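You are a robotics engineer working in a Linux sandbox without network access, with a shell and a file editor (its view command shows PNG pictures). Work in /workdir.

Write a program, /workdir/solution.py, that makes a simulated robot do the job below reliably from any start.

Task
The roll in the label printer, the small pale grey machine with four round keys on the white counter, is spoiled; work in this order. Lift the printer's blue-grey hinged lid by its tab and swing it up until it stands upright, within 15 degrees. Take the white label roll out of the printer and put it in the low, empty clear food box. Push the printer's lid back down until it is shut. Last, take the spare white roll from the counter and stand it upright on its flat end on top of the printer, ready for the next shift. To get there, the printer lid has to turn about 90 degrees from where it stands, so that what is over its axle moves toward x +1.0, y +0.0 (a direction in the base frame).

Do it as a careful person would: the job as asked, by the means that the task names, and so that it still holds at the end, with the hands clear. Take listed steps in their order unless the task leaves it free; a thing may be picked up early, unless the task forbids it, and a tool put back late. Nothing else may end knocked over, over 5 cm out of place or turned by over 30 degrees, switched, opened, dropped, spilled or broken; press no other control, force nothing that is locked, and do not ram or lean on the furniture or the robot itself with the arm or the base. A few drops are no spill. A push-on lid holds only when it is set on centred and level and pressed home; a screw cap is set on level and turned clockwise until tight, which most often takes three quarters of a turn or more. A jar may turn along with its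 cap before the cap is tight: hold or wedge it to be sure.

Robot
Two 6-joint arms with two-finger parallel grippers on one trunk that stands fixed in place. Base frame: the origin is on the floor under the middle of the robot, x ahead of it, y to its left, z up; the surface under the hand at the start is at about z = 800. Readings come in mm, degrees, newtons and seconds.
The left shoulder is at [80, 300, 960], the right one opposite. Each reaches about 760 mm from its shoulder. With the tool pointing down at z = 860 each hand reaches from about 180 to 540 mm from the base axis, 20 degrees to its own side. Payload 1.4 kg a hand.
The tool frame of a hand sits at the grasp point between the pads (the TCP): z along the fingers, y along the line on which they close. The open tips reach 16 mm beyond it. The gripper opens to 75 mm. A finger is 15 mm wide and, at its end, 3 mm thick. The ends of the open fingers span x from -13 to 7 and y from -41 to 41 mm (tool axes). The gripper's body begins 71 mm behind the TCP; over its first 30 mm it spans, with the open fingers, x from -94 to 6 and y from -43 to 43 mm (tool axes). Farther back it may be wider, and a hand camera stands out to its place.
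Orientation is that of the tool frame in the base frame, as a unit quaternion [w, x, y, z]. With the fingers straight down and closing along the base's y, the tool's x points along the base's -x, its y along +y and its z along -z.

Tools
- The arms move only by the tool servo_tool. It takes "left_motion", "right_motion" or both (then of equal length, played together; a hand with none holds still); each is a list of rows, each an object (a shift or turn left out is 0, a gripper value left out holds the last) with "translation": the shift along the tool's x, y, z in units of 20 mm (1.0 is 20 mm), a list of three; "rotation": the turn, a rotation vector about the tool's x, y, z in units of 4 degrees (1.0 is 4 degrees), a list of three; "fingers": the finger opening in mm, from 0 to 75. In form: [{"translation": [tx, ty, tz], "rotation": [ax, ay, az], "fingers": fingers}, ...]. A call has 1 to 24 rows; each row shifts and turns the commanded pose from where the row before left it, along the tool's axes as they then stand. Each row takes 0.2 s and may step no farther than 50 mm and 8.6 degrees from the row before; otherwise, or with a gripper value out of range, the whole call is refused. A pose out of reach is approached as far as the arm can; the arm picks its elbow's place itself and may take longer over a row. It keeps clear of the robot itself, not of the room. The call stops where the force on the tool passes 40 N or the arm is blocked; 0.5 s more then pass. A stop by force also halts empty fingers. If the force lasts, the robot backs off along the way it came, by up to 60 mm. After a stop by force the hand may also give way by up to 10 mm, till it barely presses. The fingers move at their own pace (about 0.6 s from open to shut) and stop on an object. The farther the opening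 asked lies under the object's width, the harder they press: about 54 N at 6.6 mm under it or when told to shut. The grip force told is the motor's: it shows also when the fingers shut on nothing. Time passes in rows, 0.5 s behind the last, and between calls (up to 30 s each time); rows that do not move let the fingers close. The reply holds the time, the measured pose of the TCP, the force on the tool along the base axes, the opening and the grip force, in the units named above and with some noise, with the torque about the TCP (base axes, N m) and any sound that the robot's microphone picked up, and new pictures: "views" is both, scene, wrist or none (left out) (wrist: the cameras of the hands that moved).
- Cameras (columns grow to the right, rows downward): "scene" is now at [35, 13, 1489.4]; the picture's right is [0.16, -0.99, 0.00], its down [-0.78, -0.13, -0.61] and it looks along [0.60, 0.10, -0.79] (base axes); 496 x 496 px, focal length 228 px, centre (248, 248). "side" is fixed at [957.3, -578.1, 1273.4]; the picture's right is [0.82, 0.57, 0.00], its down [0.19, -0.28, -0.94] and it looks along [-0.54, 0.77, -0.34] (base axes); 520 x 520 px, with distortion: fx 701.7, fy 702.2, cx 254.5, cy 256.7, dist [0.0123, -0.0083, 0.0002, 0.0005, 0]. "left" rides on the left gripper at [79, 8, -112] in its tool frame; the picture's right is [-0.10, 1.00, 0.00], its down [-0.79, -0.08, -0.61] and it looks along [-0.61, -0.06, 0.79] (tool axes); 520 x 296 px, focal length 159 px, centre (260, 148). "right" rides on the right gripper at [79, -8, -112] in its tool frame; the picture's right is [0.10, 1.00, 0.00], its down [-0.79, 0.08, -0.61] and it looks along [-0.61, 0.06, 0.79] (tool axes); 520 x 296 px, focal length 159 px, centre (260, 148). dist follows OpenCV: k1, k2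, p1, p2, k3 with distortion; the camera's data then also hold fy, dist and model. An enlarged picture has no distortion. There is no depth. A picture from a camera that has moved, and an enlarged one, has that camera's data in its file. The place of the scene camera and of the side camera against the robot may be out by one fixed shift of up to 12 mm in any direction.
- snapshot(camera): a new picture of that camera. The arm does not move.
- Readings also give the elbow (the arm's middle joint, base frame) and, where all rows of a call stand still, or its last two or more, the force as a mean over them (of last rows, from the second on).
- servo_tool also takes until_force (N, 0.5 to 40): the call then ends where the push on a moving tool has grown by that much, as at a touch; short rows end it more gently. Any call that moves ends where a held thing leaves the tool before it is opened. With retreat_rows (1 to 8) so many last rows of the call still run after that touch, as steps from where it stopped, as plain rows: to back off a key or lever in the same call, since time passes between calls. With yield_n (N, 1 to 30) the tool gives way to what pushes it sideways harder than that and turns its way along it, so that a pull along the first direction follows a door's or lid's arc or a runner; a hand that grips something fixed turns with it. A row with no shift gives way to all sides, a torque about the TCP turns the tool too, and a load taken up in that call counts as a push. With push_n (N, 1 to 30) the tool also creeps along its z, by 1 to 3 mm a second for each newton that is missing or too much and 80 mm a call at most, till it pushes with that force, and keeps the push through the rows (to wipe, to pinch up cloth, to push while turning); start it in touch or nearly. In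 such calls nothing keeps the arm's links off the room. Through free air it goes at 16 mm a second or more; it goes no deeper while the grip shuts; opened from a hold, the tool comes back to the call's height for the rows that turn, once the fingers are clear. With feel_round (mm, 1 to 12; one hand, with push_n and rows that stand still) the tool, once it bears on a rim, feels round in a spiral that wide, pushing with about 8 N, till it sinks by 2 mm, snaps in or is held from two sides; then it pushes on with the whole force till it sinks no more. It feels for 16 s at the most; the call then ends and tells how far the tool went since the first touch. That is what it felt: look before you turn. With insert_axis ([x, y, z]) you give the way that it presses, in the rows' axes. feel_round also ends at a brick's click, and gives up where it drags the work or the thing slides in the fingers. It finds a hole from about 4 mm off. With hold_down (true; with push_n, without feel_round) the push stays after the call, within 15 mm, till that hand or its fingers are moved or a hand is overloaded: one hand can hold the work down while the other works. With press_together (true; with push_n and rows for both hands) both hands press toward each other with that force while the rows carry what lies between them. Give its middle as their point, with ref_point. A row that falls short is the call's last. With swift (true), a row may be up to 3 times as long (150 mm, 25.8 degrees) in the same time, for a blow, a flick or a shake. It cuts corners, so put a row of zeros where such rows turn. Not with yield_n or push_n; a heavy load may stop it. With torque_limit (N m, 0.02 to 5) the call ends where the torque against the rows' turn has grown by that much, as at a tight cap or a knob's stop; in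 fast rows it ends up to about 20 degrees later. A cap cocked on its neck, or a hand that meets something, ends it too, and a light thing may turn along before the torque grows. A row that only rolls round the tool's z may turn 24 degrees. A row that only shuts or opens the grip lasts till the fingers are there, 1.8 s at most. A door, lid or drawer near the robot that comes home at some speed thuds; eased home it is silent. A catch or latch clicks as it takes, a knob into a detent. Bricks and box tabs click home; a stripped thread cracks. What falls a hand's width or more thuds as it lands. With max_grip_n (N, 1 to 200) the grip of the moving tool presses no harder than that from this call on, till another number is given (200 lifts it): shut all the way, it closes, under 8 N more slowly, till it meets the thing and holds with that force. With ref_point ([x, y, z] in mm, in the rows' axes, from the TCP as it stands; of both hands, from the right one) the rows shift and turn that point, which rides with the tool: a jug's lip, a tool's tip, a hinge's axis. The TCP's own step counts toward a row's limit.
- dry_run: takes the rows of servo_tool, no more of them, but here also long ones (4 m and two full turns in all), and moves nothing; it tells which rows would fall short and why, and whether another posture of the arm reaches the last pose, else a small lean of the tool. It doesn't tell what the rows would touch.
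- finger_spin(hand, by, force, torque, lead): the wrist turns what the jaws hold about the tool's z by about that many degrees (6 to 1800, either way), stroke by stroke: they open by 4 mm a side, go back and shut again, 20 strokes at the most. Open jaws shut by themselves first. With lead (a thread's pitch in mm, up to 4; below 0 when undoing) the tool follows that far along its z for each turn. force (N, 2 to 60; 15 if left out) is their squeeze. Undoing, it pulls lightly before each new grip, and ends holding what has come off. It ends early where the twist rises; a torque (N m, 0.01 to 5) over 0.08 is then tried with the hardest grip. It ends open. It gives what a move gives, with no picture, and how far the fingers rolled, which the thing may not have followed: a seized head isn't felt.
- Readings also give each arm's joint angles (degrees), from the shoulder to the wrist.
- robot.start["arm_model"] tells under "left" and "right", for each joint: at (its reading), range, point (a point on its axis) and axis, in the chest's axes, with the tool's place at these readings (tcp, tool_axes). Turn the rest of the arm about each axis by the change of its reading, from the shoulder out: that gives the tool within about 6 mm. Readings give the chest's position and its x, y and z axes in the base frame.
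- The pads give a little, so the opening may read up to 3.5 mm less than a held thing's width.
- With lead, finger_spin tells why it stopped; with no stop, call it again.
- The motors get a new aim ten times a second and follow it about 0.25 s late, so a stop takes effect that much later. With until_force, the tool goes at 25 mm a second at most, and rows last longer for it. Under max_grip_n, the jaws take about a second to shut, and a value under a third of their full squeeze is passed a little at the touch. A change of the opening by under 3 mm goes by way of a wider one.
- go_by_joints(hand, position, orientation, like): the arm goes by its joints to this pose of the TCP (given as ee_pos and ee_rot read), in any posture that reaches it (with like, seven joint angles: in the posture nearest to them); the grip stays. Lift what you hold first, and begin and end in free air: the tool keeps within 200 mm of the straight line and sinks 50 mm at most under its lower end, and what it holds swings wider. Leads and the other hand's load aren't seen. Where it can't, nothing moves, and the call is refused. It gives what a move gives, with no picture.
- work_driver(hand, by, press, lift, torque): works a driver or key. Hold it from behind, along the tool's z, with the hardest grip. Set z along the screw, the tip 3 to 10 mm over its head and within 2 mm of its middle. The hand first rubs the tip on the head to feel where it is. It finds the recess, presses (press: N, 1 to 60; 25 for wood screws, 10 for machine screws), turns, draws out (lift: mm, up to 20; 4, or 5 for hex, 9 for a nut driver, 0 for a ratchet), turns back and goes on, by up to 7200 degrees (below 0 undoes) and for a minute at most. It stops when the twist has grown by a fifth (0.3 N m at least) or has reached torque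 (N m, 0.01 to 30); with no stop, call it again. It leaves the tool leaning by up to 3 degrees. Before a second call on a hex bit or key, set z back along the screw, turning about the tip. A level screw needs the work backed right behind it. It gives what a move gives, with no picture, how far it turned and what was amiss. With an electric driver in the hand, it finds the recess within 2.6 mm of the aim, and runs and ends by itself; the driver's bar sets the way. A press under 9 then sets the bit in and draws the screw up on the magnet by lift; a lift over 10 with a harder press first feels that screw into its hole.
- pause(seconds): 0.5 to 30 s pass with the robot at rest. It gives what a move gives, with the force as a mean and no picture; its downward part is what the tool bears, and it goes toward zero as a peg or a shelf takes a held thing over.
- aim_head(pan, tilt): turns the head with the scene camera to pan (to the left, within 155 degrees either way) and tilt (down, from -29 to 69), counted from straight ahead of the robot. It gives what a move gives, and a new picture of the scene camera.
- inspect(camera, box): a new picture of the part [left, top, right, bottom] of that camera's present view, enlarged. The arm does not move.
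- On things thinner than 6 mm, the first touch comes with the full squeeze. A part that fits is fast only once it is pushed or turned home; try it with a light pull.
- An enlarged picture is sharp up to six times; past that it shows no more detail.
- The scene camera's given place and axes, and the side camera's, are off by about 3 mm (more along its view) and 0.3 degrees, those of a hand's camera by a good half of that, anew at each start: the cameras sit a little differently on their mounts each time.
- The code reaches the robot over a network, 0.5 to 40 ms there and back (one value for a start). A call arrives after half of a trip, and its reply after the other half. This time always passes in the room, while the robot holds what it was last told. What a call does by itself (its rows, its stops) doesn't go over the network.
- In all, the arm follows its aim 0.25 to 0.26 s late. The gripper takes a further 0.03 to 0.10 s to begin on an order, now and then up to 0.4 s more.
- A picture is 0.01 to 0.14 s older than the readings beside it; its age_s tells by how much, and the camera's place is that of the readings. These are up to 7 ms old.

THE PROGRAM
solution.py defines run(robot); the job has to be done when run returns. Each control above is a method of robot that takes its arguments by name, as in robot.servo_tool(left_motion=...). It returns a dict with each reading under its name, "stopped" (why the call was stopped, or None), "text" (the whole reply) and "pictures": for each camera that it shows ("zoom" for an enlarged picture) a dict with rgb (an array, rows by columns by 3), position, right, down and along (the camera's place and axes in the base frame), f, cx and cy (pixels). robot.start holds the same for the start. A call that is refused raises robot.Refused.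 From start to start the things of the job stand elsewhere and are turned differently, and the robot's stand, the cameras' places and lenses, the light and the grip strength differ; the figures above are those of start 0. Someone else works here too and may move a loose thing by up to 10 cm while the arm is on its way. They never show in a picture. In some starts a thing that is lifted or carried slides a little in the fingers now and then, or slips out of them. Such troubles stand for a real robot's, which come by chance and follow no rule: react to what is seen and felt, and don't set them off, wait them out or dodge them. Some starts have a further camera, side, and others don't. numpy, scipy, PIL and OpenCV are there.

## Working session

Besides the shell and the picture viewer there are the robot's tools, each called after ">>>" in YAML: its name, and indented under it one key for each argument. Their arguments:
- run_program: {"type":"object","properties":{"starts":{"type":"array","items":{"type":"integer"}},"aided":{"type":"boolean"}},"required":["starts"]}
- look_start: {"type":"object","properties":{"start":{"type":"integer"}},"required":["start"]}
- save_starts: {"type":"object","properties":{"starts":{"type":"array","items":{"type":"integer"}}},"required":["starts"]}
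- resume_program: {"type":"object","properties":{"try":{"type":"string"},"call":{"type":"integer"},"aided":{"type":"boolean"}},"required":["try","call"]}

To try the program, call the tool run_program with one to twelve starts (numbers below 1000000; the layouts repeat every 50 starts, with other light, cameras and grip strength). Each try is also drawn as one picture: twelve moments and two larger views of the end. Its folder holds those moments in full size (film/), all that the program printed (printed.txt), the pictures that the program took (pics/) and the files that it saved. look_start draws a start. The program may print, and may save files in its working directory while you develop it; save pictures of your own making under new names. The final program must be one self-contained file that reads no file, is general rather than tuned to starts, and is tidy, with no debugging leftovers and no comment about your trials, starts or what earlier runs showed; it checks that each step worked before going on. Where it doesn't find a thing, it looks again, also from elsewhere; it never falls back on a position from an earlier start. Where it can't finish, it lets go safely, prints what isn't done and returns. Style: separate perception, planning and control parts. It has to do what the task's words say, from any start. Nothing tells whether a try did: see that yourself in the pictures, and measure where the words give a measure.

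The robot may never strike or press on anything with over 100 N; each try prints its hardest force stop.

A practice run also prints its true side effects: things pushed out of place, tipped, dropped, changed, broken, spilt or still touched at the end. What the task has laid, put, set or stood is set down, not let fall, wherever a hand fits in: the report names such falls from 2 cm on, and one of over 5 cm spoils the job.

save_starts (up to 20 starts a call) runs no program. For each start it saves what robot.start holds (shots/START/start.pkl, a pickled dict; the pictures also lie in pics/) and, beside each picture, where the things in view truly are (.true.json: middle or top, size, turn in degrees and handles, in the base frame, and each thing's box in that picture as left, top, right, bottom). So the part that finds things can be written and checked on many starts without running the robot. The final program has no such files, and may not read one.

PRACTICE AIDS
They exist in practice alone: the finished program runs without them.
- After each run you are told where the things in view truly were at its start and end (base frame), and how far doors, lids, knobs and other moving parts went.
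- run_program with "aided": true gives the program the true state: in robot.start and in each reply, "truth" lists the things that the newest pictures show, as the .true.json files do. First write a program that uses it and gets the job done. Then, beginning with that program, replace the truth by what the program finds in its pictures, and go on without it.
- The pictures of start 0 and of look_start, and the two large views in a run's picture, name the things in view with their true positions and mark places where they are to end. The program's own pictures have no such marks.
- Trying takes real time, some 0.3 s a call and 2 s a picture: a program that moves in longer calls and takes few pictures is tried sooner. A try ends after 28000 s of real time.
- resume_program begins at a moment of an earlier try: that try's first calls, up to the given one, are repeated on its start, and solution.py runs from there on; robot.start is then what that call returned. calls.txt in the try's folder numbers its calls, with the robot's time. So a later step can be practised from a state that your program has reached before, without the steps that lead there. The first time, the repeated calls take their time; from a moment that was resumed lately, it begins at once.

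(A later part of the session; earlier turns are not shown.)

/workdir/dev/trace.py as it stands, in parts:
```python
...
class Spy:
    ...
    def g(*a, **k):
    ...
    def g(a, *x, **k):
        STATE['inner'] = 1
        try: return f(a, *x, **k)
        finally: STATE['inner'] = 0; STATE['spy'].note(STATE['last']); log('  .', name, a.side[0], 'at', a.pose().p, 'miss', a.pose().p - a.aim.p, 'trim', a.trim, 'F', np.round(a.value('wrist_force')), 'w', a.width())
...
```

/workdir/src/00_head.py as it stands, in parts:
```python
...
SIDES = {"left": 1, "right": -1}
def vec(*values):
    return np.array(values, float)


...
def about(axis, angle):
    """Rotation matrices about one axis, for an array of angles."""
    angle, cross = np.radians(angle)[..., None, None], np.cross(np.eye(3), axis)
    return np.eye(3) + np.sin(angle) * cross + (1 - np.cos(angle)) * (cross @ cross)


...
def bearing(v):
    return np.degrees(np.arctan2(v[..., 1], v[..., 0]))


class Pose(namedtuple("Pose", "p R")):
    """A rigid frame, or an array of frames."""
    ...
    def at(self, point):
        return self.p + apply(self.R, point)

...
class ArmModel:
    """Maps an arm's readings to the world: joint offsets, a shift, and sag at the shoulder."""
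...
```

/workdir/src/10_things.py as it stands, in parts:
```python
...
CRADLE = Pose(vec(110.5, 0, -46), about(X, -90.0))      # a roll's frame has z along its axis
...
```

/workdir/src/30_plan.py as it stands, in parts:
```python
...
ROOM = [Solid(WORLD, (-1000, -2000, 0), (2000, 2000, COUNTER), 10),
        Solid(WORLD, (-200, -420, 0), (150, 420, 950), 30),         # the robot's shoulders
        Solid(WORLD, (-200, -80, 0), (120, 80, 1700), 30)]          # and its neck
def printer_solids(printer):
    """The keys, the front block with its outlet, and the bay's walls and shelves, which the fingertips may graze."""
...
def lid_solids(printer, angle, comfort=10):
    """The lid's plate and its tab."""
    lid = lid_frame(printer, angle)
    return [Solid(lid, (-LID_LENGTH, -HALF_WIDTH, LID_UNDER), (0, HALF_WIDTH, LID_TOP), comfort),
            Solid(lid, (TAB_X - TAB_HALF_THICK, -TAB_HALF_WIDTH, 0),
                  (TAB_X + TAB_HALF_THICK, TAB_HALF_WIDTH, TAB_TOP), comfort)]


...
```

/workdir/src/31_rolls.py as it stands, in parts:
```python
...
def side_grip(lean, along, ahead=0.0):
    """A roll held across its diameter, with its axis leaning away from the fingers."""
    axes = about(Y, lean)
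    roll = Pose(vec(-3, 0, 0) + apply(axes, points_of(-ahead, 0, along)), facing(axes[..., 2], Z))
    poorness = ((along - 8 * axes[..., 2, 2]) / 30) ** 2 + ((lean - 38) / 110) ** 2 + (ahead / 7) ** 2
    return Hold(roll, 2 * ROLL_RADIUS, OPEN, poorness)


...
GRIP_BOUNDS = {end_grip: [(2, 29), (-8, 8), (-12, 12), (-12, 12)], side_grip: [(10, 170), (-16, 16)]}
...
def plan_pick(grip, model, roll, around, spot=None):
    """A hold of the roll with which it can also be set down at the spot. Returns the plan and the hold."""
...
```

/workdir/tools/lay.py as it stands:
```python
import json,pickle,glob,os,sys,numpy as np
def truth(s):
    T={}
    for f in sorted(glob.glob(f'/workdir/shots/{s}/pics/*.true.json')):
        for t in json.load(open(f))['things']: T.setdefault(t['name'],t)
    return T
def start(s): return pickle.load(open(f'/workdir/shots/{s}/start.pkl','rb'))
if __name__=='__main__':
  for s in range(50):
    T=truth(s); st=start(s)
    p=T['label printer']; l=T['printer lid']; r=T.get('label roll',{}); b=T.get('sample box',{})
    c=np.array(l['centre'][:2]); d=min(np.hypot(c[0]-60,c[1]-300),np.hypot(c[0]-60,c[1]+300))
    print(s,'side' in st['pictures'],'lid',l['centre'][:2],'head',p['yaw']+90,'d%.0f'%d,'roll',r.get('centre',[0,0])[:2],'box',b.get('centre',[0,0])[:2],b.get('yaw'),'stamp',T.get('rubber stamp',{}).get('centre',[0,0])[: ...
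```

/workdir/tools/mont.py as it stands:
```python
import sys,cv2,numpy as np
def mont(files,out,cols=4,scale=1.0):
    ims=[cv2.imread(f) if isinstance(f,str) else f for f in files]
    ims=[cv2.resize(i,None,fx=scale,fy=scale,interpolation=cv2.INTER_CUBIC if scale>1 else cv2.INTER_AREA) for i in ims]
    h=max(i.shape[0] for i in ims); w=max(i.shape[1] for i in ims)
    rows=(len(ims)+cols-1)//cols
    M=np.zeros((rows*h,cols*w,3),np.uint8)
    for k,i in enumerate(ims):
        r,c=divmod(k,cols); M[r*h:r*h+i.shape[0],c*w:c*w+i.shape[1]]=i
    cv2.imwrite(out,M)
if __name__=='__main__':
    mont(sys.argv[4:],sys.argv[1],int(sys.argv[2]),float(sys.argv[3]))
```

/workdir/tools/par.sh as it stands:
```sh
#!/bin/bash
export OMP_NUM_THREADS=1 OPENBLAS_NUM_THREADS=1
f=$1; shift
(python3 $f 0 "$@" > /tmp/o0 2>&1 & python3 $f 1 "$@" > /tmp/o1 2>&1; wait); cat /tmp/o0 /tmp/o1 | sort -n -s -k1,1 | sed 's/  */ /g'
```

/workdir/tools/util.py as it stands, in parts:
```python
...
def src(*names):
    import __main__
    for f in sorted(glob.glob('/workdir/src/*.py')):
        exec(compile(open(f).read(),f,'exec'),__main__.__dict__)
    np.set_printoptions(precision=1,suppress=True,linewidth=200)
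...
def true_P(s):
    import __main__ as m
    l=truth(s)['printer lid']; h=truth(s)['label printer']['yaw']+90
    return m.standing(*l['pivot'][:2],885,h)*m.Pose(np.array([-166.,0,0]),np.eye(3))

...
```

View /workdir/view/a.png

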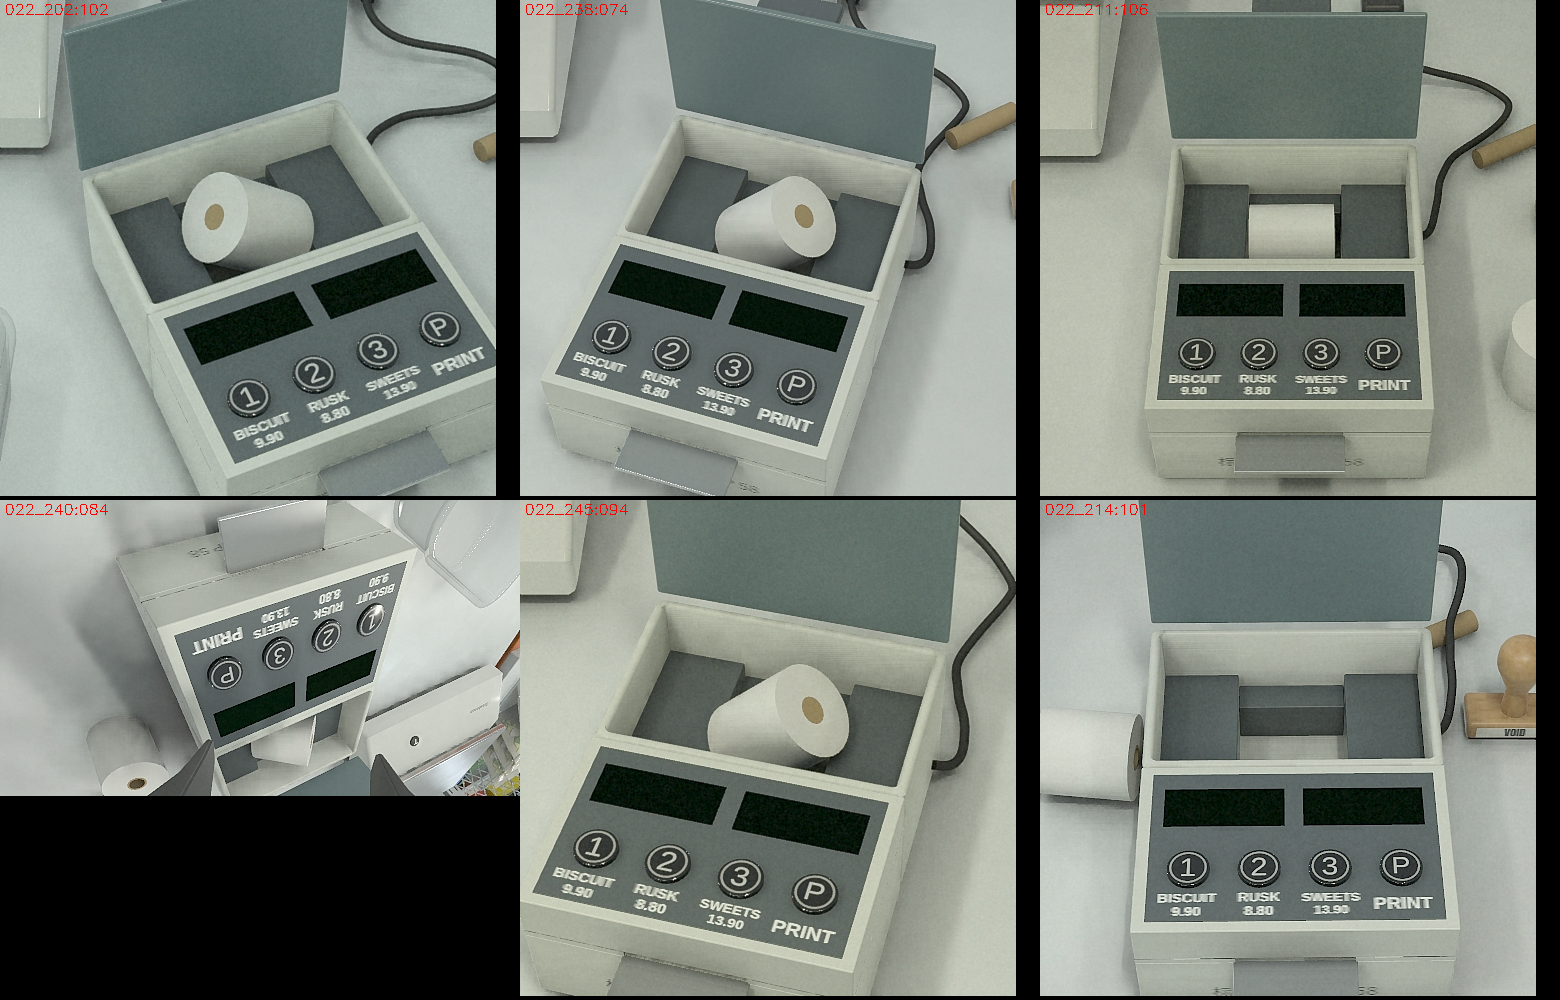

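```bash
cd /workdir; cat > tools/t_wedge.py <<'E'
exec(open('/workdir/tools/util.py').read()); src()
part=int(sys.argv[1]); sk=float(sys.argv[2])
def side2(lean,along,skew,twist):
    h=side_grip(lean,along); R=about(X,skew)@about(Z,twist)@h.roll.R
    return h._replace(roll=Pose(h.roll.p,R),poorness=h.poorness+(skew/18)**2+(twist/18)**2,opening=68.)
GRIP_BOUNDS[side2]=GRIP_BOUNDS[side_grip]+[(-sk,sk)]*2
GRIP_BOUNDS[end_grip]=[(2,29),(-8,8),(-sk,sk),(-sk,sk)]
for lay in list(eval(sys.argv[3]))[part::2]:
    P=true_P(lay); out=[]
    around=ROOM+printer_solids(P)+lid_solids(P,89.)
    for sgn in (1,-1):
        roll=P*Pose(vec(111,0,-28),about(X,-sgn*45.))
        out.append(' '.join(f"{side[0]}{g.__name__[0]}{plan_pick(g,ArmModel(side),roll,around)[0].strain:.1f}" for side in SIDES for g in (end_grip,side2)))
    print(lay,P.at(CRADLE.p)[:2].round(),round(bearing(P.R[:,0])),'| up-left',out[0],'| up-right',out[1],flush=True)
E
time tools/par.sh tools/t_wedge.py 18 "range(0,50,2)"
```

```text
0 [596. 70.] 0 | up-left le0.8 ls1.1 re0.9 rs1.2 | up-right le0.6 ls1.1 re3.4 rs1.2
2 [552. -11.] 23 | up-left le3.4 ls1.1 re0.6 rs1.1 | up-right le0.7 ls0.8 re0.6 rs1.2
4 [546. 20.] 0 | up-left le0.9 ls0.8 re0.6 rs0.9 | up-right le0.5 ls0.9 re1.4 rs1.0
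6 [640. -37.] -30 | up-left le1.5 ls1.8 re0.6 rs1.2 | up-right le1.9 ls1.6 re4.1 rs1.0
8 [528. 19.] 7 | up-left le0.9 ls1.1 re0.6 rs0.9 | up-right le0.6 ls0.7 re0.8 rs1.0
10 [ 602. -114.] 9 | up-left le4.0 ls1.2 re0.6 rs1.1 | up-right le0.9 ls1.2 re0.7 rs1.1
12 [477. -40.] -9 | up-left le0.8 ls0.7 re0.8 rs0.7 | up-right le0.6 ls0.7 re0.8 rs1.0
14 [600. 3.] 1 | up-left le2.7 ls1.1 re0.7 rs1.1 | up-right le0.7 ls1.2 re2.1 rs1.1
16 [491. -51.] -14 | up-left le0.8 ls0.9 re0.6 rs0.6 | up-right le0.6 ls0.8 re0.9 rs1.1
18 [557. 17.] -6 | up-left le0.9 ls1.1 re0.6 rs1.1 | up-right le0.6 ls1.1 re2.2 rs1.0
20 [497. -35.] -11 | up-left le0.8 ls0.7 re0.6 rs0.7 | up-right le0.6 ls0.8 re0.9 rs1.1
22 [595. 144.] 28 | up-left le2.1 ls1.1 re1.8 rs2.9 | up-right le0.6 ls0.8 re3.0 rs1.6
24 [500. 104.] 56 | up-left le5.1 ls0.8 re0.8 rs1.1 | up-right le0.6 ls0.6 re0.6 rs1.1
26 [574. 29.] -18 | up-left le0.7 ls1.1 re0.6 rs1.0 | up-right le0.6 ls1.2 re3.3 rs1.0
28 [594. 154.] 23 | up-left le1.0 ls0.9 re1.5 rs2.4 | up-right le0.6 ls0.7 re3.3 rs1.8
30 [576. 12.] 21 | up-left le3.2 ls1.1 re0.6 rs1.1 | up-right le0.6 ls1.0 re0.8 rs1.1
32 [575. 125.] 73 | up-left le2.1 ls1.0 re3.7 rs1.1 | up-right le0.6 ls0.7 re0.8 rs1.2
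34 [488. 15.] 38 | up-left le4.2 ls1.0 re0.6 rs0.9 | up-right le0.6 ls0.7 re0.7 rs0.8
36 [488. -95.] 73 | up-left le1.4 ls1.0 re0.8 rs1.1 | up-right le0.9 ls1.0 re0.6 rs0.6
38 [538. 11.] -17 | up-left le0.7 ls1.0 re0.7 rs1.0 | up-right le0.6 ls1.0 re2.9 rs1.0
40 [546. -30.] 0 | up-left le1.5 ls1.0 re0.6 rs0.8 | up-right le0.6 ls1.0 re0.8 rs1.1
42 [546. -32.] -28 | up-left le0.7 ls1.1 re0.5 rs0.7 | up-right le0.6 ls1.2 re3.2 rs1.0
44 [ 517. -106.] -53 | up-left le0.6 ls1.1 re0.6 rs0.6 | up-right le0.8 ls1.1 re5.1 rs0.7
46 [481. 51.] 3 | up-left le0.7 ls0.8 re0.6 rs0.7 | up-right le0.6 ls0.6 re0.9 rs0.9
48 [497. 101.] 13 | up-left le0.7 ls0.9 re0.6 rs1.1 | up-right le0.6 ls0.6 re1.7 rs1.1
real	0m44.626s
user	1m14.867s
sys	0m10.050s
```

```bash
cd /workdir && ls && wc -l src/*.py && cat b.sh && cat src/00_head.py src/10_things.py
```

```text
__pycache__
b.sh
dev
pics
runs
shots
solution.py
src
start0
tools
view
  253 src/00_head.py
   96 src/10_things.py
  214 src/20_see.py
  294 src/21_shapes.py
  297 src/30_plan.py
  171 src/31_rolls.py
  161 src/40_ctl.py
  601 src/50_job.py
 2087 total
#!/bin/bash
cd /workdir; cat src/*.py "$@" > solution.py; python3 -m py_compile solution.py
"""Change the roll of a label printer with two arms.

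Parts: geometry and kinematics, perception, planning, control, and the job itself.
Lengths are in mm and angles in degrees. The world frame is the base frame as the scene
camera sees it; each arm is calibrated into that frame by looking at the printer's key panel.
"""
import copy
import math
from collections import namedtuple
from functools import partial

import cv2
import numpy as np
from scipy.optimize import least_squares
from scipy.spatial.transform import Rotation


class Trouble(Exception):
    """A step could not be done."""


# ======================================================================================
# Geometry
# ======================================================================================

X, Y, Z = np.eye(3)
SIDES = {"left": 1, "right": -1}


def vec(*values):
    return np.array(values, float)


def points_of(x, y, z):
    return np.stack(np.broadcast_arrays(x, y, z), -1).astype(float)


def unit(v):
    return v / (np.linalg.norm(v, axis=-1, keepdims=True) + 1e-12)


def turn(rotvec):
    """Rotation matrices from rotation vectors in degrees."""
    rotvec = np.asarray(rotvec, float)
    flat = Rotation.from_rotvec(rotvec.reshape(-1, 3), degrees=True).as_matrix()
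    return flat.reshape(rotvec.shape[:-1] + (3, 3))


def about(axis, angle):
    """Rotation matrices about one axis, for an array of angles."""
    angle, cross = np.radians(angle)[..., None, None], np.cross(np.eye(3), axis)
    return np.eye(3) + np.sin(angle) * cross + (1 - np.cos(angle)) * (cross @ cross)


def facing(axis, toward):
    """Axes with z along the axis and x as near as can be to a direction."""
    y = unit(np.cross(axis, toward))
    return np.stack(np.broadcast_arrays(np.cross(y, axis), y, axis), -1)


def rotvec_of(R):
    return Rotation.from_matrix(R).as_rotvec(degrees=True)


def apply(R, v):
    return np.einsum("...ij,...j->...i", R, v)


def bearing(v):
    return np.degrees(np.arctan2(v[..., 1], v[..., 0]))


class Pose(namedtuple("Pose", "p R")):
    """A rigid frame, or an array of frames."""

    def __mul__(self, other):
        return Pose(self.at(other.p), self.R @ other.R)

    def inverse(self):
        back = np.swapaxes(self.R, -1, -2)
        return Pose(-apply(back, self.p), back)

    def at(self, point):
        return self.p + apply(self.R, point)

    def local(self, point):
        return self.inverse().at(point)

    def carry(self, points):
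        """A list of points placed by every frame of the array."""
        return self.p[..., None, :] + points @ np.swapaxes(self.R, -1, -2)

    def shifted(self, shift):
        return Pose(self.p + shift, self.R)

    def pick(self, index):
        return Pose(self.p[index], self.R[index])

    def toward(self, other, share):
        return Pose(self.p + (other.p - self.p) * share,
                    self.R @ turn(rotvec_of(self.R.T @ other.R) * share))

    def gap(self, other):
        """Distance and angle to another frame."""
        return np.linalg.norm(other.p - self.p), np.linalg.norm(rotvec_of(self.R.T @ other.R))


WORLD = Pose(np.zeros(3), np.eye(3))


def stack(poses):
    return Pose(np.array([q.p for q in poses]), np.array([q.R for q in poses]))


def unstack(poses):
    return [Pose(p, R) for p, R in zip(*poses)]


def standing(x, y, z, heading=0.0):
    """Upright frames."""
    x, y, z, heading = np.broadcast_arrays(x, y, z, heading)
    return Pose(points_of(x, y, z), about(Z, heading))


def levelled(pose):
    return standing(*pose.p, bearing(pose.R[:, 0]))


def tool_axes(heading, tilt, roll=0.0):
    """The tool pointing down, then tilted toward the heading, then rolled about itself."""
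    return about(Z, heading) @ about(-Y, tilt) @ np.diag([-1.0, 1.0, -1.0]) @ about(Z, roll)


# ======================================================================================
# Kinematics
# ======================================================================================

UPPER_ARM, FOREARM, FOREARM_BEND, WRIST_LINK = 264.0, 252.2, math.radians(13.76), 74.0
SHOULDER_OFFSET, HAND_LENGTH, HAND_OFFSET = 20.0, 166.4, 44.0
JOINT_LOW = vec(-148, -88, 2, -88, 2, -118)
JOINT_HIGH = vec(173, 118, 175, 88, 178, 118)
LEAST_ELBOW = 19.0


def arm_foot(side):
    return vec(60, 300 * SIDES[side], 960)


def arm_plane(azimuth):
    """The normal of the arm's plane, and the direction in it at an angle from straight up."""
    out = np.stack([np.cos(azimuth), np.sin(azimuth), 0 * azimuth], -1)
    return np.cross(Z, out), lambda a: np.sin(a)[..., None] * out + np.cos(a)[..., None] * Z


def skeleton(side, joints):
    """Shoulder, elbow, wrist pitch and wrist yaw points, and the tool's pose."""
    sign, q = SIDES[side], np.moveaxis(np.radians(joints), -1, 0)
    normal, along = arm_plane(-sign * q[0])
    pitch = q[1] + q[2] + q[3]
    shoulder = arm_foot(side) + SHOULDER_OFFSET * along(0 * pitch + math.pi / 2)
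    elbow = shoulder + UPPER_ARM * along(q[1])
    wrist = elbow + FOREARM * along(q[1] + q[2] - FOREARM_BEND)
    hand = wrist + WRIST_LINK * along(pitch)
    yaw, roll = (sign * (q[4] - math.pi / 2))[..., None], (-sign * q[5])[..., None]
    z, under = np.cos(yaw) * along(pitch) + np.sin(yaw) * normal, along(pitch + math.pi / 2)
    x = np.cos(roll) * under + np.sin(roll) * np.cross(z, under)
    tool = Pose(hand + HAND_LENGTH * z + HAND_OFFSET * x, np.stack([x, np.cross(z, x), z], -1))
    return np.stack([shoulder, elbow, wrist, hand], -2), tool


def forward(side, joints):
    return skeleton(side, joints)[1]


def inverse(side, tool):
    """Joint angles for tool poses, and how many mm the arm could still stretch."""
    sign, x, z = SIDES[side], tool.R[..., :, 0], tool.R[..., :, 2]
    hand = tool.p - HAND_LENGTH * z - HAND_OFFSET * x - arm_foot(side)
    azimuth = np.arctan2(hand[..., 1], hand[..., 0])
    normal, along = arm_plane(azimuth)
    outward = (z * along(0 * azimuth + math.pi / 2)).sum(-1)
    pitch = (np.arctan2(outward, z[..., 2]) + math.pi / 4) % (2 * math.pi) - math.pi / 4
    out = np.hypot(hand[..., 0], hand[..., 1]) - SHOULDER_OFFSET - WRIST_LINK * np.sin(pitch)
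    up = hand[..., 2] - WRIST_LINK * np.cos(pitch)
    span = np.hypot(out, up)
    bend = np.arccos(np.clip((span ** 2 - UPPER_ARM ** 2 - FOREARM ** 2) / (2 * UPPER_ARM * FOREARM), -1, 1))
    lean = np.arctan2(out, up) - np.arctan2(FOREARM * np.sin(bend), UPPER_ARM + FOREARM * np.cos(bend))
    under = along(pitch + math.pi / 2)
    roll = np.arctan2((x * np.cross(z, under)).sum(-1), (x * under).sum(-1))
    yaw = math.pi / 2 + sign * np.arcsin(np.clip((z * normal).sum(-1), -1, 1))
    elbow = bend + FOREARM_BEND
    joints = np.stack([-sign * azimuth, lean, elbow, pitch - lean - elbow, yaw, -sign * roll], -1)
    return np.degrees(joints), UPPER_ARM + FOREARM - span


def within_reach(side, tool):
    """The pose itself, or one near it that the arm can take."""
    joints = inverse(side, tool)[0]
    lack = max(0.0, LEAST_ELBOW - joints[2])
    return forward(side, np.clip(joints + lack * vec(0, -0.5, 1, -0.5, 0, 0), JOINT_LOW, JOINT_HIGH))


class ArmModel:
    """Maps an arm's readings to the world: joint offsets, a shift, and sag at the shoulder."""

    PRIOR_MEAN = vec(0, 0, 0, 0, 0, 0, 0, 0, 0, 0.7)
    PRIOR_SPREAD = vec(0.7, 0.7, 1.0, 2.5, 2.0, 2.5, 14, 14, 8, 0.4)

    def __init__(self, side):
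        self.side, self.errors, self.sightings = side, self.PRIOR_MEAN.copy(), []

    @staticmethod
    def _offsets(joints, errors):
        links = np.cumsum(np.radians(joints[..., 1:4]), -1) - vec(0, FOREARM_BEND, 0)
        load = np.sin(links) @ vec(0.45, 0.35, 0.2)
        return errors[:6] + (errors[9] * load)[..., None] * vec(0, 1, 0, 0, 0, 0)

    def pose(self, joints, errors=None):
        errors = self.errors if errors is None else errors
        return forward(self.side, joints + self._offsets(joints, errors)).shifted(errors[6:9])

    def joints(self, tool):
        """Joint readings that put the tool at world poses, and the stretch left."""
        joints, spare = inverse(self.side, tool.shifted(-self.errors[6:9]))
        return joints - self._offsets(joints, self.errors), spare

    def freedom(self, tool):
        """How far the poses are from the arm's limits, in degrees or mm; negative beyond them."""
        joints, spare = self.joints(tool)
        inside = np.minimum(joints - JOINT_LOW, JOINT_HIGH - joints).min(-1)
        return np.minimum(inside, spare * 0.5 - 1)

    def to_world(self, reading):
        return self.pose(inverse(self.side, reading)[0])

    def to_reading(self, tool):
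        return forward(self.side, self.joints(tool)[0])

    def learn(self, reading, in_tool, in_world, covariance):
        """Refit to one more sighting of a landmark, known in the world and seen from the tool."""
        weight = np.linalg.inv(np.linalg.cholesky(covariance + np.diag([0.6] * 3 + [0.25] * 3) ** 2))
        self.sightings.append((inverse(self.side, reading)[0], in_tool, in_world, weight))
        fit = least_squares(self._misfit, self.errors, loss="soft_l1", f_scale=2.0, x_scale=self.PRIOR_SPREAD)
        self.errors = fit.x

    def _misfit(self, errors):
        parts = [(errors - self.PRIOR_MEAN) / self.PRIOR_SPREAD]
        for joints, in_tool, in_world, weight in self.sightings:
            off = in_world.inverse() * self.pose(joints, errors) * in_tool
            parts.append(weight @ np.concatenate([off.p, rotvec_of(off.R)]))
        return np.concatenate(parts)


# ======================================================================================
# The things of the job
# ======================================================================================

COUNTER = 800.0
CLUTTER_HEIGHT = 80.0

# The printer's frame: origin in the middle of its key panel, x toward the hinge, z up.
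PANEL_HEIGHT = COUNTER + 85.0
HINGE = vec(166, 0, 3)
PRINTER_MIDDLE = vec(43, 0, 0)
HALF_WIDTH = 85.0
FRONT, BAY_START, OUTLET_FRONT = -56.0, 55.0, -80.0
PANEL = (-49.1, 48.4, 78.0)                 # the dark plate: from x, to x, half width
DISPLAY = (12.6, 37.8, 5.3, 70.9)           # each window: from x, to x, from |y|, to |y|
KEY_X, KEY_YS, KEY_TOP = -17.0, (-56.25, -18.75, 18.75, 56.25), 3.3
KEY_RING = (8.1, 10.35)
BAY_FRONT, BAY_BACK, BAY_SIDE = 60.0, 160.0, 79.0
BAY_FLOOR, SHELF_TOP, SHELF_EDGE = -50.0, -39.5, 31.5      # a shelf lies at each end of the roll
CRADLE = Pose(vec(110.5, 0, -46), about(X, -90.0))      # a roll's frame has z along its axis

# The lid's frame: origin on the hinge, axes as the printer's while the lid is shut.
LID_LENGTH, LID_UNDER, LID_TOP = 110.0, -3.0, 1.0
TAB_X, TAB_HALF_THICK, TAB_HALF_WIDTH, TAB_TOP = -104.0, 4.0, 25.0, 20.0
UPRIGHT = 90.0

ROLL_RADIUS, ROLL_LENGTH, CORE_RADIUS = 27.0, 58.0, 8.0

# The box's frame: origin in the middle of its foot, x along its length. Half length, half width, height.
BOX_RIM, BOX_MOUTH, BOX_FOOT = vec(81, 45, 60), vec(76, 40, 60), vec(69, 34, 2)
BOX_CORNER, BOX_FLOOR = 19.0, 4.0

# The hand, in the tool's frame.
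OPEN = 75.0
HAND_CAMERA = vec(79, 0, -112)
FINGER_OUTLINE = [(6.5, 14, 3), (-7, 14, 3), (-20, 0, 4.5), (-33, -15, 6), (-50, -34, 14), (-80, -52, 22),
                  (-96, -57, 25), (-96, -68, 25), (6.5, -68, 25), (6.5, -54, 24), (6.5, -15, 6)]  # x, z, thickness


def resting_rolls(x, y, level, heading=None):
    """Rolls on a level surface: standing, or lying with their axis along a heading."""
    if heading is None:
        return standing(x, y, level + ROLL_LENGTH / 2)
    return standing(x, y, level + ROLL_RADIUS, heading) * Pose(np.zeros(3), about(Y, 90.0))


def block_corners(low, high):
    return np.array([(x, y, z) for x in (low[0], high[0]) for y in (low[1], high[1]) for z in (low[2], high[2])], float)


def region(centre, reach, height=ROLL_LENGTH):
    """Corners of a square on a level surface, and of the space above it."""
    return centre + block_corners((-reach, -reach, 0), (reach, reach, height))


def on_counter(pose):
    return standing(*pose.p[:2], COUNTER, bearing(pose.R[:, 0]))


def is_upright(roll):
    return abs(roll.R[2, 2]) > 0.95


def foot_of(roll):
    return roll.p - (ROLL_LENGTH / 2 if is_upright(roll) else ROLL_RADIUS) * Z


def over_printer(printer, points, start=FRONT, end=HINGE[0]):
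    x, y, _ = np.moveaxis(printer.local(points), -1, 0)
    return (start < x) & (x < end) & (abs(y) < HALF_WIDTH)


def over_box(box, points):
    return (abs(box.local(points)[..., :2]) < BOX_MOUTH[:2]).all(-1)


def in_bay(printer, point):
    return over_printer(printer, point, BAY_START) and COUNTER + 6 < point[2] < PANEL_HEIGHT


def same_place(first, second, axis):
    """Whether a thing has neither moved nor turned the given axis of its own."""
    return np.linalg.norm((first.p - second.p)[:2]) < 8 and abs(first.R[:, axis] @ second.R[:, axis]) > 0.99


def lid_frame(printer, angle):
    angle = np.asarray(angle, float)
    return printer * Pose(HINGE + 0 * angle[..., None], about(Y, angle))


PRINTER_CORNERS = block_corners((OUTLET_FRONT, -HALF_WIDTH, COUNTER - PANEL_HEIGHT), (HINGE[0], HALF_WIDTH, KEY_TOP))
FRONT_CORNERS = block_corners((FRONT, -HALF_WIDTH, COUNTER - PANEL_HEIGHT), (BAY_FRONT, HALF_WIDTH, 0))
LID_CORNERS = block_corners((-LID_LENGTH, -HALF_WIDTH, LID_UNDER), (0, HALF_WIDTH, TAB_TOP))
BOX_CORNERS = block_corners(-BOX_RIM * vec(1, 1, 0), BOX_RIM)
```

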